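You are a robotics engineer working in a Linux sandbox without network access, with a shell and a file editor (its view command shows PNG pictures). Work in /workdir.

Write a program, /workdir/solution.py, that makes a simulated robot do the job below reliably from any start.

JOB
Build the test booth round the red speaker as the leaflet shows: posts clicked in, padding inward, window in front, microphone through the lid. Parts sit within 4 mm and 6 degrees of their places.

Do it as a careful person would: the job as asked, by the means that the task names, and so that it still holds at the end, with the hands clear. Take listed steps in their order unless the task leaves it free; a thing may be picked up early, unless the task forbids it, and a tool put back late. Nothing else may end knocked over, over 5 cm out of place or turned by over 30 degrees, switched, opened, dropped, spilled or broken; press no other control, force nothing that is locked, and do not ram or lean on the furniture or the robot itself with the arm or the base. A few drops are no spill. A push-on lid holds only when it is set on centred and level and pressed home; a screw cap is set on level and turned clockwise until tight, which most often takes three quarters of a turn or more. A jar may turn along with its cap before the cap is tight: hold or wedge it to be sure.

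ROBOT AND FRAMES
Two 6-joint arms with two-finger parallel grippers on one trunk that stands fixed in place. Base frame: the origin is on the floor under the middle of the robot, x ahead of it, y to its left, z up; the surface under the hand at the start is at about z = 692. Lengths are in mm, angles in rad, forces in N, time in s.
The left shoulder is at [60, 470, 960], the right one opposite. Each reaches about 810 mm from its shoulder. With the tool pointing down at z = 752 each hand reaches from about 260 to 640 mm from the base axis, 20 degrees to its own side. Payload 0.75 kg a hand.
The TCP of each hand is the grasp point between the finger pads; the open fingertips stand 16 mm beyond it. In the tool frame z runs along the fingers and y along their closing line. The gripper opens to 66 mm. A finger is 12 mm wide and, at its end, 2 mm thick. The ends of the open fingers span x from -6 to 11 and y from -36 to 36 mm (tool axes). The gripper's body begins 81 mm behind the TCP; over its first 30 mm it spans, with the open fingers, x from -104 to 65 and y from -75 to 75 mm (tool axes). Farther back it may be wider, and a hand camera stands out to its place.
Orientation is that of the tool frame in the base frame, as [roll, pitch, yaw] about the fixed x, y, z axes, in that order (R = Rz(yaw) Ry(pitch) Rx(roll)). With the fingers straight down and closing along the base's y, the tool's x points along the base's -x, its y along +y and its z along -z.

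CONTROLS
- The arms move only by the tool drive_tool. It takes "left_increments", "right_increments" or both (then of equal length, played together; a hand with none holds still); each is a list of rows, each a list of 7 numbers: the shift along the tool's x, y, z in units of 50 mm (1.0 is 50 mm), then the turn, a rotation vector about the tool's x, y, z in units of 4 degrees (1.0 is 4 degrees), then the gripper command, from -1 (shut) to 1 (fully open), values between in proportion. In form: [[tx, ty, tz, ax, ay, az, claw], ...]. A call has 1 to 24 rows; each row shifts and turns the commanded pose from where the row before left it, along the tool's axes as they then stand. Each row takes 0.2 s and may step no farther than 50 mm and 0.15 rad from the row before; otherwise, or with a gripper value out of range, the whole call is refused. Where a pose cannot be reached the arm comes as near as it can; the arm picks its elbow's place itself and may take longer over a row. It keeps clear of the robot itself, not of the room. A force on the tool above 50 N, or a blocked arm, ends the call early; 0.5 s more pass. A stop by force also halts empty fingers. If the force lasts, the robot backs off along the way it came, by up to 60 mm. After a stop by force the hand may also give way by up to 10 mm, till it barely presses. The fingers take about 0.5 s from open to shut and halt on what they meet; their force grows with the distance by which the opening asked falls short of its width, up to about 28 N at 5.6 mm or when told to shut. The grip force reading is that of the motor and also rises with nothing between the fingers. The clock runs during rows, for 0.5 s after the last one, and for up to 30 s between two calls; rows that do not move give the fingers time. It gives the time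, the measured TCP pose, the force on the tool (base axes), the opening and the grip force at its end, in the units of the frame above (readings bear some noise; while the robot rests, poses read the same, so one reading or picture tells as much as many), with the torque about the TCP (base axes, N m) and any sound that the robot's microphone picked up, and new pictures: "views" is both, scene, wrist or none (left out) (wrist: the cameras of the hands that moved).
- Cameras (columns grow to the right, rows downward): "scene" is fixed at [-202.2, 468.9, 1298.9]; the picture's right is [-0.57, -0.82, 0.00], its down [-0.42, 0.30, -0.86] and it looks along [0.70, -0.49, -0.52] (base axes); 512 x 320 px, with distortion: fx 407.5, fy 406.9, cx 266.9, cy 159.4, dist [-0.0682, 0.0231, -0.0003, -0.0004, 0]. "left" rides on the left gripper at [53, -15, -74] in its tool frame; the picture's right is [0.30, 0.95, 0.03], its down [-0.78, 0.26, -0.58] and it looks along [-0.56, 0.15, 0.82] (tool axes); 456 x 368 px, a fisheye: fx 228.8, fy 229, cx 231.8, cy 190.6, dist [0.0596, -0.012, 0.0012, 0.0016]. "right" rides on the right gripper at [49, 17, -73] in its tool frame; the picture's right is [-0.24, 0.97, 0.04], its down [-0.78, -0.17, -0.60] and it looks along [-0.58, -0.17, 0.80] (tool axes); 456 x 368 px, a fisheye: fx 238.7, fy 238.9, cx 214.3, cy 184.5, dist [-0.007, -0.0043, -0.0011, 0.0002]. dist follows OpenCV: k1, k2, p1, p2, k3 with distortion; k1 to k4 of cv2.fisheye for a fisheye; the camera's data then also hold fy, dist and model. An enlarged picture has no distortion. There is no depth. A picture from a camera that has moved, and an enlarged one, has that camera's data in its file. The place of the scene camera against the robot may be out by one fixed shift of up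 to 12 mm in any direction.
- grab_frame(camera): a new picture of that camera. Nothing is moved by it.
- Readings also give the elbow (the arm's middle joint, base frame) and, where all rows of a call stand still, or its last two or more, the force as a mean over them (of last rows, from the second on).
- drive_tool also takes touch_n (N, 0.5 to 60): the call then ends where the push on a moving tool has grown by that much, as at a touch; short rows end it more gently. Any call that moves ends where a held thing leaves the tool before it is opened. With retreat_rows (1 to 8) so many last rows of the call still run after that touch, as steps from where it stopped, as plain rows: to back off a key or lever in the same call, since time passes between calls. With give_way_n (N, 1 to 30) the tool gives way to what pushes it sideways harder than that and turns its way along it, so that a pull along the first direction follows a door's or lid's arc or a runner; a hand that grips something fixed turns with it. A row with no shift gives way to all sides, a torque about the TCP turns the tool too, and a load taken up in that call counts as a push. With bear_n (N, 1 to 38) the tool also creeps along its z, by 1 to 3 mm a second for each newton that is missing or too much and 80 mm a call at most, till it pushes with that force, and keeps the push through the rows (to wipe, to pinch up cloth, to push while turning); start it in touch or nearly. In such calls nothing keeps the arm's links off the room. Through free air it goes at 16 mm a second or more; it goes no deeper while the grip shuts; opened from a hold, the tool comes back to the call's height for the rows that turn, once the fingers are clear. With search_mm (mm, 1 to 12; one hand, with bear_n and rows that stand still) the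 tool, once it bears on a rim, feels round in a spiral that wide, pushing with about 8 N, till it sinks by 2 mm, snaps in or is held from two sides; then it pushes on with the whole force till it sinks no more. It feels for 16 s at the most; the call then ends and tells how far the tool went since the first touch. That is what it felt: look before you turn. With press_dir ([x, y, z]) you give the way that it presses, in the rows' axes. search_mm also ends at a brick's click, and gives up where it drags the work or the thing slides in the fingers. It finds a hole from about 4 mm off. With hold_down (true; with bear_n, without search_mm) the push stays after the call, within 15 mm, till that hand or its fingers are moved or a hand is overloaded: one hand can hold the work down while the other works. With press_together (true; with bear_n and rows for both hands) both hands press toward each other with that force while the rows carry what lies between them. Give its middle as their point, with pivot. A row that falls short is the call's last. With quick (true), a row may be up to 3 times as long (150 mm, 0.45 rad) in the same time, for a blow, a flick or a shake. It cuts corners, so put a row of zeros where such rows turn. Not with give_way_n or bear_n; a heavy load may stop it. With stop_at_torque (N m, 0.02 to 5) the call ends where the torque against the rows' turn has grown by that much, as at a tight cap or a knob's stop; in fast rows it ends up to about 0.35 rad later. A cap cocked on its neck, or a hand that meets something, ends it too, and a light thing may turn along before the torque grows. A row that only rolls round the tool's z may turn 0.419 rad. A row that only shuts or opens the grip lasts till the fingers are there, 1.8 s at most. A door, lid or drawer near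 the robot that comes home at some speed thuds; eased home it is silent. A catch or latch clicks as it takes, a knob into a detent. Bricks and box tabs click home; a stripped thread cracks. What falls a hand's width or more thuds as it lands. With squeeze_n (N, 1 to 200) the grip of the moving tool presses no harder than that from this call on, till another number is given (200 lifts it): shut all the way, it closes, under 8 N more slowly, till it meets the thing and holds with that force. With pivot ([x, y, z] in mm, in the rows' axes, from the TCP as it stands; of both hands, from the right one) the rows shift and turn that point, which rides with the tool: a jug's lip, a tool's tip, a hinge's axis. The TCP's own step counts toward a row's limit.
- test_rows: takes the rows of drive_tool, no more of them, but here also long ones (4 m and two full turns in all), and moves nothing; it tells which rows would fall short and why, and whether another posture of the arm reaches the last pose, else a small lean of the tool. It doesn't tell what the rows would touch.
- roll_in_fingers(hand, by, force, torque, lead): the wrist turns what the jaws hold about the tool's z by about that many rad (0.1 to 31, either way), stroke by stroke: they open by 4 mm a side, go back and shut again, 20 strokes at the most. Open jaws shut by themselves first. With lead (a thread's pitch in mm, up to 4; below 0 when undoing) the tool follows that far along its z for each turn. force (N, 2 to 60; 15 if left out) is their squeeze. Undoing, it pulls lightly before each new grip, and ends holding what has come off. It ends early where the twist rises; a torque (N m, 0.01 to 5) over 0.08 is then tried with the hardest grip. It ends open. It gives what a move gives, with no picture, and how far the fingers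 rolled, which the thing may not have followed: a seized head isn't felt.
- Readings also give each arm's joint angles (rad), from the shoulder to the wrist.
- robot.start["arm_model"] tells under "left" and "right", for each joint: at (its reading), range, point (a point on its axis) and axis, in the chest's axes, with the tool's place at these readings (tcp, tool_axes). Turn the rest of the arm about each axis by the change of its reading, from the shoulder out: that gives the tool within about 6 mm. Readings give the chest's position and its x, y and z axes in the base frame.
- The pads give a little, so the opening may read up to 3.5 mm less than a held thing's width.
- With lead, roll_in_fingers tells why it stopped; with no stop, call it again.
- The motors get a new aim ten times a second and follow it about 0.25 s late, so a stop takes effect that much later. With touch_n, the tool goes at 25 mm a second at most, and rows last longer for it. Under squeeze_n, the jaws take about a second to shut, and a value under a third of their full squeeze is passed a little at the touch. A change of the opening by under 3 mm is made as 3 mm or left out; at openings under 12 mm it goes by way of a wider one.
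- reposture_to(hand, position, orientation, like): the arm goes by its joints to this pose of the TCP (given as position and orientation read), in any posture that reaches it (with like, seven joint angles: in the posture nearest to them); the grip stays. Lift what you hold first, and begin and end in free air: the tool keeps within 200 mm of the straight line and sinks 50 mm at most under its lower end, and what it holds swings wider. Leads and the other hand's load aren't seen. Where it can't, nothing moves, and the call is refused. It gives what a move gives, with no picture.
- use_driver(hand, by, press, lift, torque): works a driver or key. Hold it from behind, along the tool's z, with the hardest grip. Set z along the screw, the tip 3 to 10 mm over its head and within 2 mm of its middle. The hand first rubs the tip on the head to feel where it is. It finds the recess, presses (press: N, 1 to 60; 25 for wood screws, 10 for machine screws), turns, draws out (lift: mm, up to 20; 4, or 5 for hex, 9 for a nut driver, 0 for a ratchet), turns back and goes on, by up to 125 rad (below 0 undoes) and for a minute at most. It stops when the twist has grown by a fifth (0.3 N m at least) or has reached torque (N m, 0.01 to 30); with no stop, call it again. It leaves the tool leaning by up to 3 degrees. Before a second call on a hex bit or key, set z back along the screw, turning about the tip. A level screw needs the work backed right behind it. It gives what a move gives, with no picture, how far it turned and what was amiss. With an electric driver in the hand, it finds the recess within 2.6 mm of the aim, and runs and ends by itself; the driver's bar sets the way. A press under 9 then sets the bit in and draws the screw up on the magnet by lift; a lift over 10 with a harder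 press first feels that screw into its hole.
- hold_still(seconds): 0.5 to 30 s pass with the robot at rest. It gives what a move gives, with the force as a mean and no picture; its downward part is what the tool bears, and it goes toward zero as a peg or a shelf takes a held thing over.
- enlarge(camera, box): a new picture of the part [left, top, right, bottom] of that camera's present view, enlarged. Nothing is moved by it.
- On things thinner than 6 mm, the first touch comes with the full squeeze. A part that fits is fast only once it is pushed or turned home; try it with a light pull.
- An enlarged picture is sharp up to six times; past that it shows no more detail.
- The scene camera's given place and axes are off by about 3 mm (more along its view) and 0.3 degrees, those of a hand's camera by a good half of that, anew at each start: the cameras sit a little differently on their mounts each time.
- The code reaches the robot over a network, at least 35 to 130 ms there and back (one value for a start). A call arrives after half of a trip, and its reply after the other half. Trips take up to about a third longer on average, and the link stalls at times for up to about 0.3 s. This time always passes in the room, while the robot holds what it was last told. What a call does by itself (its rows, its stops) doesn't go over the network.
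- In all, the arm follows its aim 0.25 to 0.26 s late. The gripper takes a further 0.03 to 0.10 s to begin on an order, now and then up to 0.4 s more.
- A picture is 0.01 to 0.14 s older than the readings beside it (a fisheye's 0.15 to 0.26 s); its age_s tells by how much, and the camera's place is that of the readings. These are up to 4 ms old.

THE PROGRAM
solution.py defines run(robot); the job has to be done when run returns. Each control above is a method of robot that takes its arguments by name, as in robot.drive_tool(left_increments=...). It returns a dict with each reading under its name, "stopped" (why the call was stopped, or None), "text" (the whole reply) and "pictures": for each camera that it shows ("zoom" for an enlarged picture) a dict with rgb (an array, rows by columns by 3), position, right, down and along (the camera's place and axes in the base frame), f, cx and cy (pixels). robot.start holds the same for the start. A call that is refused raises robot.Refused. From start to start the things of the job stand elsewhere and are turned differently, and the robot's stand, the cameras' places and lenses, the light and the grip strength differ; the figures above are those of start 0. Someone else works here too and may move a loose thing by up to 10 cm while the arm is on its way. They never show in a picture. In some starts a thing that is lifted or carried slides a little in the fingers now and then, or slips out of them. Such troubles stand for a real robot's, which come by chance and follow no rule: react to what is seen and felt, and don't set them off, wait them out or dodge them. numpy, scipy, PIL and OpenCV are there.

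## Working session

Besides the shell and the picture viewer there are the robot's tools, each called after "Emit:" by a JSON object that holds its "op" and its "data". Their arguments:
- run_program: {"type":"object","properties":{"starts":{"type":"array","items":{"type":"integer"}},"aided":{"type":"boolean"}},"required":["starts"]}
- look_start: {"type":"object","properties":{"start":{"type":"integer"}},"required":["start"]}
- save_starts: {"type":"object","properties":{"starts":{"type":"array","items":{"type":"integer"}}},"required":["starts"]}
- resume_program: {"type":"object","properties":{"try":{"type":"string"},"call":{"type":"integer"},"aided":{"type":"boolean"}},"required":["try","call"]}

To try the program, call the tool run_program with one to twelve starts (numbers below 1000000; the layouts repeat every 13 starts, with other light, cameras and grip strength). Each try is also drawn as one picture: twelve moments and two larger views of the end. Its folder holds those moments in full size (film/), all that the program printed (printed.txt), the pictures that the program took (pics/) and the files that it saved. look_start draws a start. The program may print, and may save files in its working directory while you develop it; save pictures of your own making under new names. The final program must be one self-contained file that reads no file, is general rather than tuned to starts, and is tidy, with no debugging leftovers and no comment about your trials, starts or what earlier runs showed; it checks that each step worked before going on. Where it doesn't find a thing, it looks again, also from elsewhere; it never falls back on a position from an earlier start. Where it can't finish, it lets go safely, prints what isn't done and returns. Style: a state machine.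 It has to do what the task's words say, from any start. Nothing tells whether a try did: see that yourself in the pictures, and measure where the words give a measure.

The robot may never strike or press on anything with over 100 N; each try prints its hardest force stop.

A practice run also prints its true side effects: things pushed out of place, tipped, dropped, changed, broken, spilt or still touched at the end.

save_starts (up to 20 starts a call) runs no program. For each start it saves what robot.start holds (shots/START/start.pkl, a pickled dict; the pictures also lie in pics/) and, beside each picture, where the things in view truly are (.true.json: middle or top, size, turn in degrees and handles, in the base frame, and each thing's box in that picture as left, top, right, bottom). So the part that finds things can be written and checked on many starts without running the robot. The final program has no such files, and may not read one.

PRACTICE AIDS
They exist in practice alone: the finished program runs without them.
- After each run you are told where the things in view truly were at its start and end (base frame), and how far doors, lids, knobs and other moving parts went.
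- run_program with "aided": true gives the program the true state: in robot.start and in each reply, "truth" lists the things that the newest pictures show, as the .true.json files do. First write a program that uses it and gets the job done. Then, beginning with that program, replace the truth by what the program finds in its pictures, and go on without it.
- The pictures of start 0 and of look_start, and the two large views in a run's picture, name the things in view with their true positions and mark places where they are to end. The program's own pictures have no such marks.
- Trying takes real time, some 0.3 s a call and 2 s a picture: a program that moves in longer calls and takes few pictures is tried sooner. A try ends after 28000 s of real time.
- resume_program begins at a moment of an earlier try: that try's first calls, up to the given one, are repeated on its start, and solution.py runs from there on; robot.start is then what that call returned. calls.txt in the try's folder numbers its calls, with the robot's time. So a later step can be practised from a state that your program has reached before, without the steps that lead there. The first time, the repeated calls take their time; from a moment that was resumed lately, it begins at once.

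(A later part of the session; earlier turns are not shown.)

```bash
cd /workdir && sed -n 1150,1620p clean_solution.py
```

```text
    def __init__(self, belief, kind, parent, local=None, spread=(0,) * 6, seat=(0, 0, 0)):
        super().__init__(belief, kind.shape, parent, local, spread, seat, PAPER if kind is LEAFLET else KIT)
        self.kind, self.origin, self.fast = kind, None, False

    def rise(self):
        """The lift that frees it from where it is."""
        in_booth = isinstance(self.parent, Part) and self.parent.kind is BASE
        return max(self.kind.rise, in_booth * self.kind.travel * self.scale[2] + 5)


class Place:
    """Where a part of this kind belongs on a stand."""

    def __init__(self, kind, stand, seat, local=np.eye(4)):
        self.kind, self.stand, self.seat, self.local = kind, stand, np.array(seat, float), local

    def world(self):
        return self.stand.world() @ shifted(self.local, self.seat * self.stand.scale)

    def error(self, part):
        """By how many mm and degrees the part is off."""
        off = inv(self.world()) @ part.world()
        angle = tilt_of(off) if self.kind.round else min(norm(rotvec((off @ turn)[:3, :3])) for turn in self.kind.turns)
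        return norm(off[:3, 3]), angle / DEG

    def is_under(self, part):
        return part.kind is self.kind and self.error(part)[0] < 15

    def holds(self, part):
        if part.parent is not self.stand or not self.is_under(part):
            return False
        shift, angle = self.error(part)
        return part.fast or (part.kind is not POST and shift < 3.3 and angle < 4.5)

    def receive(self, part):
        """Expects a part that has been brought home to settle on its seat."""
        off = inv(self.world()) @ part.world()
        settled = upright(off[:3, 3] * (1, 1, 0), yaw_of(off))
        if part.fast:
            settled = min(self.kind.turns, key=lambda turn: stride_between(turn, settled, 100))
        part.put(self.stand, self.local @ settled, np.multiply(SEAT_PLAY, 0.3 if part.fast else 1), self.seat)


def booth_places(base):
    """In the leaflet's order. The front is the base's -y side."""
    sides = [upright((0, 0, 0), k * math.pi / 2) for k in (1, 2, 3, 0)]
    return [Place(BLOCK, base, (0, 0, -POCKET_DEEP)),
            Place(SPEAKER, base, (0, 0, BLOCK_HIGH - POCKET_DEEP)),
            *(Place(POST, base, (*corner * SOCKET_AT, POST_SEAT)) for corner in CORNERS),
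            *(Place(kind, base, apply(side, -Y * SOCKET_AT), side) for kind, side in zip([WALL] * 3 + [WINDOW], sides)),
            Place(LID, base, (0, 0, LID_SEAT)),
            Place(MICROPHONE, base, (0, 0, MIC_SEAT))]


# ---------------------------------------------------------------- free space

def moved_balls(frame, balls):
    return np.column_stack([apply(frame, balls[:, :3]), balls[:, 3]])


def ball_gap(first, second):
    return (cdist(first[:, :3], second[:, :3]) - first[:, 3:] - second[:, 3]).min(1)


def tool_balls(arm, opening=None):
    """The hand at this opening; without one, the hand as it is now with what it holds."""
    balls = hand_balls(arm.width if opening is None else opening, arm.camera.on_tool[:3, 3])
    if opening is None and arm.load is not None:
        balls = np.concatenate([balls, moved_balls(arm.load.local, arm.load.kind.balls * arm.load.scale[[0, 1, 2, 0]])])
    return balls


def arm_balls(arm, joints, on_tool):
    tool, points, _ = arm.chain.links(joints)
    shares = np.linspace(0, 1, 7)[:, None]
    forearm = np.column_stack([points[2] + shares * (points[3] - points[2]), np.full(7, 42)])
    return moved_balls(arm.hand.parent.local, np.concatenate([moved_balls(tool, on_tool), forearm]))


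class Boxes:
    def __init__(self, nodes):
        boxes = [(inv(node.world() @ pose(middle * node.scale)), half * node.scale)
                 for node in nodes for middle, half in node.shape.boxes]
        self.frames = np.concatenate([frame[:3] for frame, _ in boxes]).astype(np.float32)
        self.halves = np.concatenate([half for _, half in boxes]).astype(np.float32)

    def gap(self, balls):
        local = self.frames[:, :3] @ balls[:, :3].T.astype(np.float32) + self.frames[:, 3:]
        out = (np.abs(local) - self.halves[:, None]).reshape(-1, 3, len(balls))
        return (np.sqrt((np.maximum(out, 0) ** 2).sum(1)) + np.minimum(out.max(1), 0)).min(0) - balls[:, 3]


class Space:
    """Where one arm can go, with these things as they stand now and the other arm in any of the postures `theirs`."""

    MARGIN = 24.0

    def __init__(self, arm, things, theirs=()):
        self.arm, self.on_tool = arm, tool_balls(arm)
        self.boxes = Boxes([thing for thing in things if thing is not arm.load])
        self.others = [arm_balls(arm.other, joints, tool_balls(arm.other, arm.other.width)) for joints in theirs]

    def gaps(self, path, on_tool=None):
        """Clearance at each of these postures."""
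        balls = np.concatenate([arm_balls(self.arm, q, self.on_tool if on_tool is None else on_tool) for q in path])
        gaps = self.boxes.gap(balls)
        for other in self.others:
            gaps = np.minimum(gaps, ball_gap(balls, other))
        return gaps.reshape(len(path), -1).min(1)

    def posture(self, tool):
        joints = self.arm.joints_for(tool)
        return joints if self.arm.room(joints) > 0 else None

    def _detours(self, ends, count):
        """Postures above and round the two ends of a way, and drawn-in postures between them."""
        found = []
        for k in range(count):
            for joints in ends:
                tool = self.arm.tool_at(joints)
                inward = unit((self.arm.chain.shoulder - tool[:3, 3]) * (1, 1, 0))
                way = unit(Z + inward * RANDOM.uniform(0, k / 6) + RANDOM.normal(size=3) * min(k / 25, 0.8))
                found.append(self.posture(shifted(tool, way * RANDOM.uniform(20, 190))))
            middle = ends[0] + RANDOM.uniform(0, 1) * (ends[1] - ends[0])
            middle[1:3] = RANDOM.uniform(-0.5, 0.3), RANDOM.uniform(1.0, 1.8)
            found.append(middle)
        found = [joints for joints in found if joints is not None]
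        return [joints for joints, gap in zip(found, self.gaps(found)) if gap > 8]

    def route(self, start, end):
        """A clear joint path, or None: the shortest chain of detours whose legs prove free."""
        tips = np.array([self.arm.chain.tool(joints)[:3, 3] for joints in (start, end)])
        end_gaps = np.minimum(self.gaps([start, end]) - 1.5, 8)
        for count, margin in ((8, self.MARGIN), (24, self.MARGIN), (40, self.MARGIN / 2)):
            stops = np.array([start, end, *self._detours((start, end), count)])
            lengths = cdist(*[stops * (4, 4, 3, 1.5, 1.5, 0.7)] * 2) + 0.3
            proven = set()

            def free(a, b):
                path = joint_line(self.arm.chain, stops[a], stops[b], 22)
                away = cdist([self.arm.chain.tool(joints)[:3, 3] for joints in path], tips)
                return np.all(self.gaps(path) > np.minimum((end_gaps + margin / 150 * away).min(1), margin))

            for _ in range(12 * count):
                before = dijkstra(lengths, indices=1, return_predecessors=True)[1]
                if before[0] < 0:
                    break
                order = [0]
                while order[-1] != 1:
                    order.append(before[order[-1]])
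                legs = list(zip(order, order[1:]))
                for leg in legs:
                    if leg not in proven and not free(*leg):
                        lengths[leg] = lengths[leg[::-1]] = 0
                        break
                    proven.add(leg)
                else:
                    return [joints for a, b in legs for joints in joint_line(self.arm.chain, stops[a], stops[b])]
        return None

    def viewpoints(self, target, distances, count=200):
        """Free postures from which the hand's camera looks toward the target, each with the camera's frame."""
        found = []
        bearing = math.atan2(*(target - self.arm.chain.shoulder)[1::-1])
        for _ in range(count):
            heading, lean, spin, aside = RANDOM.uniform((-1.3, -0.3, -1.6, -0.05), (1.3, 1.3, 1.6, 0.5))
            axes = tool_axes(bearing + heading, lean) @ about_z(spin)
            gaze = axes @ unit((-aside, 0, 1)) * RANDOM.uniform(*distances)
            tool = pose(target - gaze - axes @ self.arm.camera.on_tool[:3, 3], axes)
            joints = self.posture(tool)
            if joints is not None and self.arm.room(joints) > 0.12:
                found.append((joints, tool @ self.arm.camera.on_tool))
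        gaps = self.gaps([joints for joints, _ in found]) if found else []
        return [view for view, gap in zip(found, gaps) if gap > 1.6 * self.MARGIN]


# ---------------------------------------------------------------- choosing arms and grasps

BACK = 45.0     # how far before a grasp the fingers start, and how far they draw back from it
HOVER = 14.0    # height above the mouth of a place at which a part is lined up


class Hold:
    """One arm's grasp of a part: `tool` is the tool frame in the part's frame."""

    def __init__(self, arm, grasp, tool, cost, before=None, meeting=None):
        self.arm, self.grasp, self.tool, self.cost = arm, grasp, tool, cost
        self.before, self.meeting = before, meeting     # the hold it is taken from, and the part's pose for that
        self.approach = tool     # the tool frame before the fingers shut

    def chain(self):
        return [self] if self.before is None else self.before.chain() + [self]


def opening_for(part, grasp):
    return np.clip(grasp.width * part.scale[0] + 20, 36, OPEN)


class Planner:
    """Finds the cheapest chain of holds that takes a part from where it is to its place."""

    HANDOVER = 3.0

    def __init__(self, arms, things, part, place):
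        self.arms, self.things, self.part, self.place, self.kind = arms, things, part, place, part.kind
        self.holds, self.cost, self.stopover = [], math.inf, False
        self.spaces = {arm: Space(arm, [thing for thing in things if thing is not part]) for arm in arms}
        own, frame = Boxes([part]), part.world()
        self.grasps = [grasp for grasp in self.kind.grasps if min(own.gap(moved_balls(
            frame @ grasp.tool(part.scale), tool_balls(arm, 0)[FINGER_BALLS:])).min() for arm in arms) > 4]

    def _effort(self, arm, tools, opening, least_gap=1.0):
        """Cost of passing these tool poses; infinite if one is out of reach or not free."""
        path = []
        for tool in tools:
            path.append(self.spaces[arm].posture(tool))
            if path[-1] is None or np.abs(path[-1] - path[0]).max() > 1.5:
                return math.inf
        gap = self.spaces[arm].gaps(path, tool_balls(arm, opening)).min() - least_gap
        room = min(arm.room(joints) for joints in path)
        return math.inf if gap < 0 else 3 * math.exp(-gap / 3) + 3 * math.exp(-room / 0.05)

    def _turns(self, arm, frame, grasp):
        """The part's equal turns; of a round part only those that lean away from the arm."""
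        outward = unit((frame[:3, 3] - arm.chain.shoulder) * (1, 1, 0))
        return [turn for turn in self.kind.turns
                if not self.kind.round or tilt_of(frame) > 0.5 or (frame @ turn)[:3, 0] @ outward > 0.2]

    def taking(self, arm, grasp):
        """The best way to take the part, where it stands, with this grasp."""
        frame, best = self.part.world(), Hold(arm, grasp, None, math.inf)
        for slant, turn in itertools.product([(0, 0, 0), *self.kind.slants], self._turns(arm, frame, grasp)):
            approach = turn @ grasp.tool(self.part.scale, slant)
            tool = frame @ approach
            cost = 0.5 * (grasp.cost + awkwardness(tool)) + norm(slant) / 6
            if tool[2, 2] < -0.15 and cost < best.cost:
                tools = shifted(tool, Z * (self.part.rise() + 10)), tool, tool @ pose(-Z * BACK)
                cost += self._effort(arm, tools, opening_for(self.part, grasp))
                if cost < best.cost:
                    best = Hold(arm, grasp, turn @ grasp.tool(self.part.scale), cost)
                    best.approach = approach
        return best

    def takings(self, grasps=None):
        return finite(self.taking(arm, grasp) for arm in self.arms for grasp in grasps or self.grasps)

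    def easiest_taking(self):
        return min(map(cost_of, self.takings()), default=math.inf)

    def easiest_placing(self):
        return min(self.placing(arm, grasp)[0] for arm in self.arms for grasp in self.grasps)

    def placing(self, arm, grasp, local=None):
        """Cost of putting the part in with this grasp, and the turn to put it in at."""
        frame, best = self.place.world(), (math.inf, None)
        local, least_gap = (grasp.tool(self.part.scale), 0) if local is None else (local, -3)
        travel, opening = self.kind.travel * self.part.scale[2], grasp.width * self.part.scale[0] + 8
        for turn in self.kind.turns:
            tool = frame @ turn @ local
            if tool[2, 2] < 0.05:
                tools = shifted(tool, Z * (travel + HOVER)), shifted(tool, Z * travel / 3), tool, tool @ pose(-Z * BACK)
                cost = self._effort(arm, tools, opening, least_gap) + grasp.cost + awkwardness(tool)
                best = min(best, (cost, turn), key=lambda option: option[0])
        return best

    def _meeting(self, first, arm, local, opening):
        """Cost and pose of the part for passing it from one hold to the other arm."""
        left, right = (first.tool, local) if arm.side == "right" else (local, first.tool)
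        across = unit(right[:3, 2] - left[:3, 2] + (left[:3, 3] - right[:3, 3]) / 200)
        onward = left[:3, 2] + right[:3, 2] + 0.05 * left[:3, 0]
        onward = unit(onward - across * (onward @ across))
        middle = pose((left[:3, 3] + right[:3, 3]) / 2, np.array([np.cross(across, onward), across, onward]).T)
        height, best = self.place.stand.at()[2], (math.inf, None)
        for x, above, lean in itertools.product((300, 380), (170, 250), (0.3, 0.9)):
            frame = pose((x, 0, max(height + above, 900)), tool_axes(0, lean)) @ inv(middle)
            balls = moved_balls(frame, self.kind.balls * self.part.scale[[0, 1, 2, 0]])
            if self.spaces[arm].boxes.gap(balls).min() > Space.MARGIN:
                cost = above / 500 + lean / 5 + sum(
                    self._effort(hand, (frame @ tool, frame @ tool @ pose(-Z * BACK)), opening, Space.MARGIN)
                    for hand, tool in ((first.arm, first.tool), (arm, local)))
                best = min(best, (cost, frame), key=lambda option: option[0])
        return best

    def passing(self, holds, arm, grasp):
        """The best way to get this grasp by taking the part over from one of these holds."""
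        opening, best = opening_for(self.part, grasp), Hold(arm, grasp, None, math.inf)
        givers = sorted((hold for hold in holds if hold.arm is not arm), key=cost_of)
        for turn in self.kind.turns[::3 if self.kind.round else 1]:
            local = turn @ grasp.tool(self.part.scale)
            own = moved_balls(local, tool_balls(arm, opening))
            theirs = tool_balls(arm.other, opening)
            for hold in givers:
                cost = hold.cost + self.HANDOVER + 0.5 * grasp.cost
                if cost > best.cost - 0.5:
                    break
                if hold.tool[:3, 2] @ local[:3, 2] > 0.85:
                    continue
                gap = ball_gap(own, moved_balls(hold.tool, theirs)).min() - 14
                cost += 2 * math.exp(-max(gap, 0) / 10)
                if gap > 0 and cost < best.cost - 0.5:
                    effort, frame = self._meeting(hold, arm, local, opening)
                    best = min(best, Hold(arm, grasp, local, cost + effort, hold, frame), key=cost_of)
        return best

    def plan(self):
        """Sets `holds` to the best chain, beginning with the present hold if there is one, and `cost` to its cost."""
        held = next((Hold(arm, arm.grasp, inv(self.part.local), 0) for arm in self.arms if arm.load is self.part), None)
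        pairs = [(arm, grasp) for arm in self.arms for grasp in self.grasps]
        ends = {pair: self.placing(*pair)[0] for pair in pairs}
        useful = sorted((pair for pair in pairs if ends[pair] < math.inf), key=ends.get)
        holds = [held] if held else self.takings()
        done = [(hold.cost + (self.placing(hold.arm, hold.grasp, hold.tool)[0] if held else ends[hold.arm, hold.grasp]), hold)
                for hold in holds]
        for passes in range(3):
            if not holds or not useful:
                break
            least = min(map(cost_of, holds)) + self.HANDOVER
            for pair in useful:
                if least + ends[pair] < min(cost for cost, _ in done):
                    hold = self.passing(holds, *pair)
                    done.append((hold.cost + ends[pair], hold))
            if passes == 2 or least + self.HANDOVER + ends[useful[0]] + 1 > min(cost for cost, _ in done):
                break
            holds = finite(self.passing(holds, *pair) for pair in pairs[::3])
        self.cost, last = min(done, key=lambda option: option[0], default=(math.inf, None))
        self.holds = last.chain() if self.cost < math.inf else []
        return self

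    def anew(self, place=None):
        return Planner(self.arms, self.things, self.part, place or self.place)

    def or_by_way_of(self, places):
        """This plan or, if that is cheaper, one that leaves the part in another place for the other arm."""
        best = self
        for place in places:
            if best.cost > 2 * self.HANDOVER:
                first = self.anew(place).plan()
                with self.part.imagined_at(place.world()):
                    first.cost += self.HANDOVER + self.anew().plan().cost
                first.stopover = True
                best = min(best, first, key=cost_of)
        return best


class Shift:
    """Plans a short pull on a stand, by a part that sits in it, that brings the hardest of some plans within reach."""

    HARD = 2.4
    FARTHEST, MOST_TURN = 40.0, 22 * DEG     # from where the stand was first found
    STRIDE = 5.0

    def __init__(self, stand, plans, hardship):
        self.stand, self.hardship, self.plans = stand, hardship, sorted(plans, key=hardship, reverse=True)
        self.handle = self.hold = self.motions = None
        self.cost = min(hardship(self.plans[0]), 10) - 1 if plans else 0
        if self.cost > self.HARD - 1:
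            arms, things = plans[0].arms, plans[0].things
            self.others = Boxes([thing for thing in things if isinstance(thing, Part) and stand not in (thing, thing.parent)])
            for part in things:
                if part.parent is stand and part.kind in (POST, WALL, WINDOW) and (part.fast or part.origin.is_under(part)):
                    holds = sorted(Planner(arms, things, part, None).takings(), key=cost_of)
                    for hold in {hold.arm: hold for hold in reversed(holds)}.values():
                        self._try_pulls(part, hold)

    def _slide(self, point, way):
        """The stand's poses, as far as it may go, while this point of it is pulled straight this way."""
        stand, frame = self.stand, self.stand.world()
        rim = np.concatenate([np.linspace(edge[:3], edge[3:6], 20) for edge in stand.shape.edges]) * stand.scale
        point, radius = apply(inv(frame), point) * (1, 1, 0), 0.8 * norm(stand.shape.high * stand.scale)
        while True:
            swing = np.cross(Z, frame[:3, :3] @ point) / radius
            step = np.linalg.solve(np.eye(3) + np.outer(swing, swing), way * self.STRIDE)
            frame = shifted(frame @ upright((0, 0, 0), step @ swing / radius), step)
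            off = inv(stand.origin.world()) @ frame
            if (norm(off[:2, 3]) > self.FARTHEST or abs(yaw_of(off)) > self.MOST_TURN
                    or self.others.gap(np.pad(apply(frame, rim), ((0, 0), (0, 1)))).min() < 6):
                return
            yield frame

    def _try_pulls(self, part, hold):
        tool, start = part.world() @ hold.tool, self.stand.world()
        for way in circle(1, 18):
            frames = list(self._slide(tool[:3, 3], np.append(way, 0)))
            for count in range(len(frames), 2, -3):
                effort, motions = hold.cost / 2 + count / 12, [frame @ inv(start) for frame in frames[:count]]
                if hold.arm.room(hold.arm.joints_for(motions[-1] @ tool)) < 0.08:
                    continue
                cost = effort
                with self.stand.imagined_at(frames[count - 1]):
                    for plan in self.plans:
                        if cost < self.cost:
                            cost = max(cost, effort + self.hardship(plan.anew()))
                if cost < self.cost:
                    self.cost, self.handle, self.hold, self.motions = cost, part, hold, motions


def awkwardness(tool):
    """Cost of a tool that leans far, or whose camera lies on its upper side and so looks along the part."""
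    return (math.acos(np.clip(-tool[2, 2], -1, 1)) / (60 * DEG)) ** 2 + 3 * max(tool[2, 0], 0)


def cost_of(hold):
    return hold.cost


def finite(holds):
    return [hold for hold in holds if hold.cost < math.inf]


# ---------------------------------------------------------------- the robot at its bench

PARK = np.array([0.3, -0.5, 2.0, 0.0, 1.6, 0.0])     # of the left arm, out of the way
SHOW = np.array([-0.85, 0.35, 1.1, 0.0, 1.5, 0.0])     # of the left arm, where the other hand can see it


def bulk_shape(half, foot, top, middle=(0, 0)):
    shape = Shape()
    shape.bulk(half, foot, top, middle)
    shape.cuboid((*np.subtract(middle, half), foot), (*np.add(middle, half), top - 2))
    return shape


def trunk_shape(left, right):
    """The robot's deck and the turrets under its shoulders."""
    shape = bulk_shape((320, left[1] + 140), left[2] - 182, left[2] - 124, (left[0] - 197, 0))
    for shoulder in (left, right):
        shape.bulk(85, shoulder[2] - 130, shoulder[2] - 40, shoulder[:2])
        shape.bulk(70, shoulder[2] - 40, shoulder[2] + 110, shoulder[:2])
    return shape


class Bench:
    """The arms, the cameras and the things round them; moves through free space and looks."""

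    def __init__(self, robot):
        self.belief = Belief()
        self.arms = left, right = [Arm(robot, side, self.belief) for side in ("left", "right")]
        left.other, right.other = right, left
        level = min(arm.reading[2, 3] for arm in self.arms) - 255
        self.table = Node(self.belief, bulk_shape(2000, -500, 0), local=pose(Z * level), spread=(0, 0, 25, 0, 0, 0))
        self.fog = Node(self.belief, parent=self.table, factors=FIXED)
        trunk = Node(self.belief, trunk_shape(left.chain.shoulder, right.chain.shoulder), factors=FIXED)
        self.things = [self.table, trunk, self.fog]
        self.befog(190, max(arm.reading[0, 3] for arm in self.arms) + 200)

    def befog(self, height, back):
        """Keeps the hands out of where things may stand that have not been found: below a height, and far ahead."""
        self.fog.shape = Shape()
        self.fog.shape.bulk(2000, 0, height)
        self.fog.shape.bulk((500, 2000), 0, 300, (back + 500, 0))

    def stands(self):
        return [thing for thing in self.things if isinstance(thing, Part) and thing.kind in STANDS]

    def stand_at(self, thing, spot, axes):
        """Takes a thing to rest on whatever lies under this spot; the spot's third number lifts it."""
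        stand = next((stand for stand in self.stands() if covers(stand, spot)), self.table)
        frame = pose((*spot[:2], stand.at()[2] + spot[2]), axes)
        low = (thing.shape.corners() * thing.scale @ axes[2]).min() / thing.scale[2]
        thing.parent, thing.local, thing.seat = stand, inv(stand.world()) @ frame, -Z * low

    def heights_under(self, spots):
        return np.max([covers(stand, spots) * stand.at()[2] for stand in [self.table] + self.stands()], axis=0)

    def space(self, arm, taken=()):
        """`taken` are poses that the other hand is about to go to."""
        theirs = [arm.other.hand.joints, *map(arm.other.joints_for, taken)]
        return Space(arm, self.things, [joints for joints in theirs if joints is not None])

    def screens(self):
        return [thing for thing in self.things if thing is not self.table] + [arm.hand for arm in self.arms]
```

```bash
cd /workdir && sed -n 1620,2060p clean_solution.py
```

```text
        return [thing for thing in self.things if thing is not self.table] + [arm.hand for arm in self.arms]

    def company(self, thing):
        """The other things that move with this one: the stand that it is or sits in, and what else sits there."""
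        stand = thing if thing.parent is self.table else thing.parent
        return [other for other in self.things if other is not thing and stand in (other, other.parent)]

    def travel(self, arm, joints):
        if joints is None:
            raise Setback(f"the {arm.side} arm does not reach")
        if np.abs(joints - arm.hand.joints).max() > 0.02:
            path = self.space(arm).route(arm.hand.joints, joints)
            if path is None:
                raise Setback(f"the {arm.side} arm has no free way")
            arm.follow(path)

    def reach(self, arm, tool):
        self.travel(arm, self.space(arm).posture(tool))

    def park(self, *arms, posture=PARK):
        for arm in arms:
            joints = posture * (1 if arm.side == "left" else -1, 1, 1, 1, 1, 1)
            if np.abs(joints - arm.hand.joints).max() > 0.1:
                self.travel(arm, joints)

    def back_off(self, arm, way, most):
        """Moves a hand that is near anything straight this way, as far as the arm lets it."""
        space, start = self.space(arm), arm.hand.world()
        for distance in np.arange(15, most + 1, 15):
            tool = shifted(start, way * distance)
            joints = space.posture(tool)
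            if joints is None:
                break
            here, there = space.gaps([arm.hand.joints, joints])
            if here > 2 * Space.MARGIN or there < min(here - 3, 10):
                break
            arm.step(tool, free=False)

    def lower(self, arm):
        """Goes down until the hand or what it holds comes to rest on something."""
        gap = self.space(arm).gaps([arm.hand.joints])[0]
        for _ in range(30):
            if gap > 1:
                arm.step(shifted(arm.hand.world(), -Z * min(gap + 2, 30)), free=False)
                gap = self.space(arm).gaps([arm.hand.joints])[0]

    def vantage(self, arm, points, distances, liking, taken=()):
        """Takes the hand's camera to the free viewpoint that shows most of these points and is liked best."""
        def worth(view):
            to_camera, lens = inv(view[1]), arm.camera.lens
            seen = apply(to_camera, points)
            missed = (~lens.inside(lens.project(seen), 14) | hidden(seen, to_camera, self.things + [arm.other.hand])
                      | hidden(seen, inv(arm.camera.node.world()), [arm.hand] + [arm.load] * bool(arm.load)))
            return liking(view[0], view[1][:3, 3]) - 3 * missed.mean()

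        space = self.space(arm, taken)
        for stretch in (1, 1.5, 2.2):
            views = space.viewpoints(points.mean(0), np.multiply(distances, stretch))
            if len(views) > 5:
                return self.travel(arm, max(views, key=worth)[0])
        raise Setback(f"the {arm.side} arm finds no viewpoint")

    def watch(self, arm, points, more=np.zeros((0, 3)), taken=()):
        """Brings a hand's camera to where it sees these points across the other camera's view, and more if it can."""
        middle = points.mean(0)
        theirs = unit(arm.other.camera.node.at() - middle)

        def liking(_, eye):
            sight = unit(eye - middle)
            return norm(np.cross(sight, theirs)) - 2 * abs(sight[2] - 0.55) - norm(eye - middle) / 500

        self.vantage(arm, np.concatenate([points, more]), (220, 400), liking, taken)

    def loosen(self, thing, amount, sunk=0.0, swung=0.0):
        """Allows for a thing having slid by about so many mm, in the fingers or on what it stands on."""
        if isinstance(thing.parent, Hand):
            swing = pose(Z * 12, about_y(swung * DEG)) @ pose(-Z * 12)
            thing.local = shifted(swing @ thing.local, -sunk * unit(thing.parent.world()[2, :3] * (1, 0, 1)))
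            thing.doubt(np.array([1, 0.15, 1, 0.15, 1.2, 0.15]) * amount, about=inv(thing.local))
        elif thing is not self.table:
            frame = thing.world()
            thing.doubt(np.array([1, 1, 0.1, 0.02, 0.02, 0.6]) * amount, about=inv(frame) @ pose(frame[:3, 3]))

    def locate(self, things, pictures, doubts=(0,), need=0.55):
        """Fits things to pictures, allowing for more and more slide of the first; tells whether it was found."""
        thing, held = things[0], isinstance(things[0].parent, Hand)

        def match(fit):     # a stand is also known by what sits in it
            return max(fit.match(thing), fit.match() * (thing.kind in STANDS))

        self.belief.size.doubt((0.02, 0.1, 0, 0, 0, 0))
        saved, options = self.belief.saved(), []
        guesses = [(amount, 0, 0) for amount in doubts] + [(1.5, sunk, 0) for sunk in range(4, 38, 3) if held]
        guesses += [(3, 0, swung) for swung in range(-60, 61, 8) if held and max(doubts) > 5]
        for (amount, sunk, swung), searching in itertools.product(guesses, (False, True)):
            if held or not any(match(fit) > 0.8 for _, fit in options):
                self.loosen(thing, amount, sunk, swung)
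                fit = Fit(pictures, things, self.screens())
                (fit.search(300 if sunk or swung else 600) if searching else fit).refine()
                options.append((fit.merit() - 0.012 * amount - 0.02 * bool(sunk) - 0.001 * sunk, fit))
                self.belief.restore(saved)
        self.fit = max(options, key=lambda option: option[0])[1]
        if match(self.fit) > need:
            self.fit.accept()
        return match(self.fit) > need

    def sight(self, part, arms, doubts, need=0.5):
        """Fits a part, and what stands with it, to new pictures from these hands."""
        pictures = [arm.camera.close_up(outline(part), 14) for arm in arms]
        return self.locate([part] + self.company(part), pictures, doubts, need)

    def review(self, part, stand, arms):
        """Finds a stand anew, then a part that is held over it or sits in it; tells whether the part shows."""
        if stand is self.table:
            return self.sight(part, arms, (0.3, 2, 5))
        pictures = [arm.camera.close_up(outline(stand, part)) for arm in arms]
        pictures += [arm.camera.close_up(outline(part), 20) for arm in arms if norm(arm.hand.at() - part.at(part.shape.ball()[0])) > 110]
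        if not self.locate([stand] + [thing for thing in self.company(stand) if thing is not part], pictures, (0.4, 3)):
            raise Setback(f"the {stand.kind.name} is not where it was", stand)
        return self.locate([part], pictures, (0.3, 2, 5), 0.5)


def covers(stand, spots):
    flat = (spots - stand.at()) * (1, 1, 0) @ stand.world()[:3, :2]
    return np.all(np.abs(flat) < (stand.shape.high * stand.scale)[:2], axis=-1)


def outline(*things):
    return np.concatenate([thing.at(thing.shape.corners()) for thing in things])


# ---------------------------------------------------------------- finding things

PANE_PLAY = 1.5, 1, 0.5, 2, 0.2, 1     # of a pane in its slot of the rack, in mm and degrees


class Sweep:
    """Tries a thing, with what sits in it, all over an area of one picture."""

    CELL = 20     # places along the side of a cell, within which the thing shows the same edges

    def __init__(self, bench, group, picture):
        self.bench, self.group, self.thing, self.picture = bench, group, group[0], picture
        shape = self.thing.shape
        self.radius = np.linalg.norm(np.array(shape.edges)[:, :3], axis=1).max()
        self.pitch = np.clip(np.median(np.ptp(np.array(shape.edges)[:, :3], axis=0)) / 15, 2.5, 11)
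        self.others = Boxes([thing for thing in bench.things if thing not in (bench.fog, bench.table)])

    def _attitudes(self, rests):
        kind, yaw = self.thing.kind, yaw_of(self.thing.world())
        for rest in rests:
            period = 2 * math.pi / (1 if rest == 90 else len(kind.turns))
            if self.thing.origin and kind in (*STANDS, WALL):
                period = math.pi / 2     # their edges alone do not show which way round they are
            count = 1 if kind.round and rest != 90 else math.ceil(period * self.radius / self.pitch / 1.6)
            for share in np.arange(count) / count - 0.5:
                yield about_z(yaw + share * period) @ about_y(rest * DEG)

    def _best_in(self, spots, lifts, axes):
        """The score and spot of the best match in one cell; `lifts` are the heights that it would stand at."""
        picture, middle = self.picture, len(spots) // 2 + self.CELL // 2
        self.bench.stand_at(self.thing, spots[middle], axes)
        size = self.pitch * picture.f[0] / norm(self.thing.at() - picture.camera.at())
        marks = Marks(picture, self.group, [], 4)
        if marks.in_view < 0.3 or len(marks.rows) < 8:
            return 0.0, spots[0]
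        marks.keep(marks.rows[(np.arange(55) * GOLDEN % 1 * len(marks.rows)).astype(int)])
        points, normals = marks.in_camera().astype(np.float32), marks.in_picture()[1]
        shifts = spots + Z * lifts[:, None]
        shifts = ((shifts - shifts[middle]) @ picture.camera.world()[:3, :3]).astype(np.float32)
        blur, kept = min(BLURS, key=lambda b: abs(b - 0.7 * size)), np.arange(len(spots))
        for some, share in ((slice(21), 8), (slice(None), len(spots))):
            places = picture.project(points[some, None] + shifts[kept])
            scores = likeness(picture, blur, places, normals[some], marks.tints[some] / 2)
            kept = kept[np.argsort(-scores)[:len(spots) // share]]
        return scores.max() / len(points) * marks.in_view ** 0.5, spots[kept[0]]

    def _free(self):
        thing = self.thing
        return self.others.gap(moved_balls(thing.world(), thing.kind.balls * (*thing.scale, 0.4))).min() > 0

    def candidates(self, low, high, rests, count=6):
        """The likeliest spots and attitudes between two corners."""
        side, found = self.CELL * self.pitch, []
        steps = np.arange(self.CELL) * self.pitch
        cell = np.array(list(itertools.product(np.arange(low[2], high[2] + 1, 30), steps, steps)))[:, ::-1]
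        attitudes = list(self._attitudes(rests))
        for x, y in itertools.product(np.arange(low[0], high[0], side), np.arange(low[1], high[1], side)):
            spots = cell + (x, y, 0)
            lifts = self.bench.heights_under(spots)
            found += [(*self._best_in(spots, lifts, axes), axes) for axes in attitudes]
        chosen = []
        for score, spot, axes in sorted(found, key=lambda option: -option[0])[:40 * count]:
            self.bench.stand_at(self.thing, spot, axes)
            if score and len(chosen) < count and self._free() and all(
                    stride_between(pose(spot, axes), pose(*other), self.radius) > 4 * self.pitch for other in chosen):
                chosen.append((spot, axes))
        return chosen


class Scout:
    """Looks for the things of the kit, and learns on the way how the arms and cameras truly stand."""

    def __init__(self, bench):
        self.bench, self.belief = bench, bench.belief
        self.eyes = []
        self.blank = self.belief.saved(), list(bench.things), bench.fog.shape

    def forget(self):
        self.belief.restore(self.blank[0])
        self.bench.things, self.bench.fog.shape = list(self.blank[1]), self.blank[2]

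    def seek(self, group, camera, picture, area, rests=None, need=0.6):
        """Looks for a thing, with what sits in it, all over an area and closely at the likeliest places."""
        bench, thing = self.bench, group[0]
        bench.things = [other for other in bench.things if other not in group]
        sweep, saved, was = Sweep(bench, group, picture), self.belief.saved(), (thing.parent, thing.seat)
        slack = 0.0 if thing.kind in STANDS else 1.0
        spread = sweep.pitch, sweep.pitch, slack, slack, slack, sweep.pitch / sweep.radius / DEG
        options, close = [], None
        for spot, axes in sweep.candidates(*area, rests or thing.kind.rests[:1]):
            self.belief.restore(saved)
            bench.stand_at(thing, spot, axes)
            thing.doubt(spread, True, pose(axes=axes.T))
            points = edge_points(*group)
            if close is None or close.inside(close.project(apply(inv(camera.node.world()), points))).mean() < 0.9:
                close = camera.close_up(points, 14)
            fit = Fit([close], group, bench.screens()).search(300).refine()
            options.append((fit, thing.parent, thing.seat))
            if min(fit.match(), fit.match(thing)) > 0.85:
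                break
        self.belief.restore(saved)
        if options:
            bench.fit, thing.parent, thing.seat = max(options, key=lambda option: option[0].merit())
            if min(bench.fit.match(), bench.fit.match(thing)) > need:
                bench.fit.accept()
                bench.things += group
                return True
        thing.parent, thing.seat = was
        return False

    def look(self, points, distances, facing=Z, arm=None):
        """Takes a free hand's camera to a new viewpoint on these points, as near to `facing` as may be; gives it."""
        middle, bench = points.mean(0), self.bench
        arm = arm or min(bench.arms, key=lambda arm: norm(arm.chain.shoulder - middle - 200 * facing) + 300 * bool(arm.load))

        def liking(_, eye):
            return unit(eye - middle) @ facing + min([120] + [norm(eye - other) for other in self.eyes[-3:]]) / 300

        bench.park(arm.other)
        bench.vantage(arm, points, distances, liking)
        self.eyes.append(arm.camera.node.at())
        return arm.camera

    def _floor(self, area):
        xs, ys, _ = np.linspace(*area, 9)[1::2].T
        return np.array(list(itertools.product(xs, ys, [self.bench.table.at()[2] + 40])))

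    def track_down(self, groups, area, rests=None, looks=7):
        """Looks from one viewpoint after another until each thing has shown twice in one place; gives those that have not."""
        bench, seen = self.bench, {group[0]: int(group[0] in self.bench.things) for group in groups}
        expected = [thing for thing in seen if seen[thing]]
        for _ in range(looks):
            groups = [group for group in groups if seen[group[0]] < 2]
            if not groups:
                break
            known = all(seen[group[0]] for group in groups)
            points = edge_points(*(group[0] for group in groups)) if known else self._floor(area)
            wide = np.ptp(points, axis=0).max()
            camera = self.look(points, np.clip(wide, 240, 340) * np.array((1, 1.4)), unit(Z - 0.4 * X))
            picture = None
            for group in groups:
                if (seen[group[0]] or group[0] in expected) and bench.locate(
                        group, [camera.close_up(edge_points(*group), 14)], (1, 4), 0.6):
                    seen[group[0]] += 1
                    bench.things += [thing for thing in group if thing not in bench.things]
                else:
                    picture = picture or (camera.whole() if norm(area[1] - area[0]) > 500 else camera.close_up(self._floor(area), 40))
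                    seen[group[0]] = int(self.seek(group, camera, picture, area, rests))
        missing = [group for group in groups if seen[group[0]] < 2]
        bench.things = [thing for thing in bench.things if not any(thing in group for group in missing)]
        return [group[0] for group in missing]

    def require(self, groups, area):
        for thing in self.track_down(groups, area):
            raise Setback(f"the {thing.kind.name} is nowhere to be seen")

    def find_again(self, thing):
        """Looks for a thing where it is expected, then farther and farther round; first for what it stood on."""
        bench = self.bench
        if isinstance(thing.parent, Part):
            self.find_again(thing.parent)
        group, middle = [thing] + [other for other in bench.things if other.parent is thing], thing.at()
        for half in (140, 300):
            if not self.track_down([group], area_round(middle, half), thing.kind.rests, 5):
                return
        raise Setback(f"the {thing.kind.name} is nowhere to be seen")

    def find_in_hand(self, arm):
        """Sees with both cameras how a part sits in the fingers."""
        self.bench.park(arm.other)
        self.bench.park(arm, posture=SHOW)
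        for _ in range(3):
            self.bench.watch(arm.other, outline(arm.load))
            if self.bench.sight(arm.load, self.bench.arms, (1, 4, 10)):
                return
        raise Setback(f"the {arm.load.kind.name} does not show in the hand")

    def calibrate(self, arm, base, views=8):
        """Views of the base from very different postures show the joints' hidden offsets."""
        bench, seen = self.bench, []

        def novelty(joints, _):
            changes = [norm((joints - other) * (2, 1.5, 1.5, 1, 1, 0.7)) for other in seen]
            return min(changes, default=-norm(joints - arm.hand.joints))

        good = 0
        while good < views:
            if len(seen) - good > 2 + good:
                raise Setback(f"the {arm.side} hand's camera does not make out the base")
            bench.vantage(arm, outline(base)[1::2], (260, 420), novelty)
            seen.append(arm.hand.joints)
            good += bench.locate([base], [arm.camera.close_up(outline(base), 50 if good < 2 else 12)], need=0.6)
        bench.park(arm)

    def shade(self, picture, thing, points):
        """Log colour at these points on a thing, or None if they are not in view."""
        to_camera = inv(picture.camera.world())
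        points = apply(to_camera, thing.at(points))
        pixels = picture.project(points)
        screens = [other for other in self.bench.screens() if other is not thing]
        shown = picture.inside(pixels) & ~hidden(points, to_camera, screens)
        if shown.mean() < 0.4:
            return None
        return np.log(np.quantile(sample(picture.rgb, pixels[None, shown])[0], 0.6, axis=0) + 12)

    def contrast(self, picture, thing, inner, outer, tint):
        """By how much the inner points are more of this tint than the outer ones; 0 if either is not in view."""
        shades = [self.shade(picture, thing, points) for points in (inner, outer)]
        return 0.0 if any(shade is None for shade in shades) else (shades[0] - shades[1]) @ tint

    def find_base(self):
        """Finds the dark plate with its orange pocket, and sets both arms' errors by it."""
        bench = self.bench
        base = Part(self.belief, BASE, bench.table)
        ends = np.concatenate([circle(3, 8) + (sign * 36, 0) for sign in (-1, 1)]) @ np.eye(2, 3)
        for x, y in ((440, -130), (440, 130), (420, -330), (500, -50), (420, 330)):
            self.forget()
            area = area_round((x, y), 215, 120)
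            camera = self.look(self._floor(area), (400, 500))
            if not self.seek([base], camera, camera.whole(), area, need=0.75):
                continue
            along = self.contrast(bench.fit.pictures[0], base, ends - Z * POCKET_DEEP, ends[:, (1, 0, 2)], ORANGE)
            if abs(along) > 0.3:
                bench.table.local = shifted(bench.table.local, Z * base.local[2, 3])
                base.local = shifted(base.local, -Z * base.local[2, 3])
                base.count_from(0 if along > 0 else math.pi / 2)
                bench.befog(160, base.at()[0] + 160)
                for arm in (camera.arm, camera.arm.other):
                    self.calibrate(arm, base)
                self.belief.size.doubt((0.2, 2.5, 0, 0, 0, 0))
                return base
        raise Setback("the base is nowhere to be seen")

    def turn_right_way(self, things, inner, outer, tint, side):
        """Of two equal ways round, gives each thing the one that has a patch of this tint on that side of its y."""
        votes = {thing: 0 for thing in things}
        for attempt in range(9):
            unsure = [thing for thing in things if abs(votes[thing]) < 2]
            if not unsure:
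                break
            normal = unsure[0].world()[:3, 1]
            normal = normal * (np.sign(-normal[0]) if abs(normal[0]) > 0.4 else (-1) ** attempt)
            points = [thing.at(outer * (1, np.sign(normal @ thing.world()[:3, 1]), 1)) + normal for thing in unsure]
            camera = self.look(np.concatenate(points), (240, 380), unit(normal + 1.2 * Z))
            picture = camera.close_up(outline(*things), 15)
            self.bench.locate([things[0]] + self.bench.company(things[0]), [picture])
            for thing in things:
                facing = unit(apply(inv(thing.world()), camera.node.at()) - inner.mean(0) * (1, 0, 1))[1]
                mirror = 1, np.sign(facing), 1
                step = self.contrast(picture, thing, inner * mirror, outer * mirror, tint)
                if step and abs(facing) > 0.2 + inner[0, 1] / 300:
                    votes[thing] += np.sign(facing * side * (step - 0.25))
        for thing, vote in votes.items():
            if not vote:
                raise Setback(f"it does not show which way round the {thing.kind.name} is")
            thing.count_from(0 if vote > 0 else math.pi)

    def find_window(self, panes):
        """The pane whose upper edge is clearly the least green."""
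        top = np.linspace((-50, 0, WALL_HIGH), (50, 0, WALL_HIGH), 40)
        for _ in range(4):
            picture = self.look(outline(*panes)[1::2], (220, 320)).close_up(outline(*panes), 15)
            self.bench.locate([panes[0].parent] + self.bench.company(panes[0].parent), [picture], need=0)
            for pane in panes:
                pane.doubt(PANE_PLAY)
                self.bench.locate([pane], [picture])
            shades = [self.shade(picture, pane, top) for pane in panes]
            if all(shade is not None for shade in shades):
                greens = np.array(shades) @ GREEN
                if np.diff(np.sort(greens))[0] > 0.25:
                    return panes[greens.argmin()]
        raise Setback("it does not show which pane is the window")

    def find_rack(self, area):
        rack = Part(self.belief, RACK, self.bench.table)
        across = upright((0, 0, 0), math.pi / 2)
        posts = [Part(self.belief, POST, rack, None, (1, 1, 0.3, 0.5, 0.5, 2.5), (x, POST_LINE, 0)) for x in RACK_ROW]
        panes = [Part(self.belief, WALL, rack, across, PANE_PLAY, (x, PANE_LINE, RACK_FLOOR - RACK_HIGH)) for x in RACK_ROW]
        self.require([[rack] + posts + panes], area)
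        window = self.find_window(panes)
        window.kind, window.shape = WINDOW, WINDOW.shape
        window.put(rack, across, PANE_PLAY, window.seat)
        padding, border = (strip(-40, 40, WALL_THICK / 2, z) for z in (PAD_TOP - 10, WALL_HIGH - 7))
        self.turn_right_way([pane for pane in panes if pane is not window], padding, border, -np.array(GREEN), 1)

    def find_board(self, area):
        board = Part(self.belief, BOARD, self.bench.table)
        self.require([[board]], area)
        area = area_round(board.at(), 160)
        self.require([[Part(self.belief, kind, board)] for kind in (LID, SPEAKER, MICROPHONE, BLOCK)], area)
        self.track_down([[Part(self.belief, HOLDER, board)]], area, looks=3)

    def survey(self):
        """Finds the whole kit; gives the base."""
        base = self.find_base()
        self.require([[Part(self.belief, LEAFLET, self.bench.table)]], area_round(base.at() + (210, -90, 0), 180))
        self.find_rack(area_round(base.at() + Y * 270, 215))
        self.find_board(area_round(base.at() - Y * 270, 215))
        self.bench.things.remove(self.bench.fog)
        ends = np.concatenate([strip(sign * (LABEL_HALF + 14), sign * (BASE_HALF - 5), BASE_HALF, -BASE_HIGH / 2) for sign in (-1, 1)])
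        self.turn_right_way([base], strip(-LABEL_HALF, LABEL_HALF, BASE_HALF, -BASE_HIGH / 2), ends, LIGHT, -1)
        return base


def area_round(middle, half, high=0):
    middle = np.array([*middle[:2], 0], float)
    return middle - (half, half, high), middle + (half, half, high)


def strip(first, last, y, z):
```

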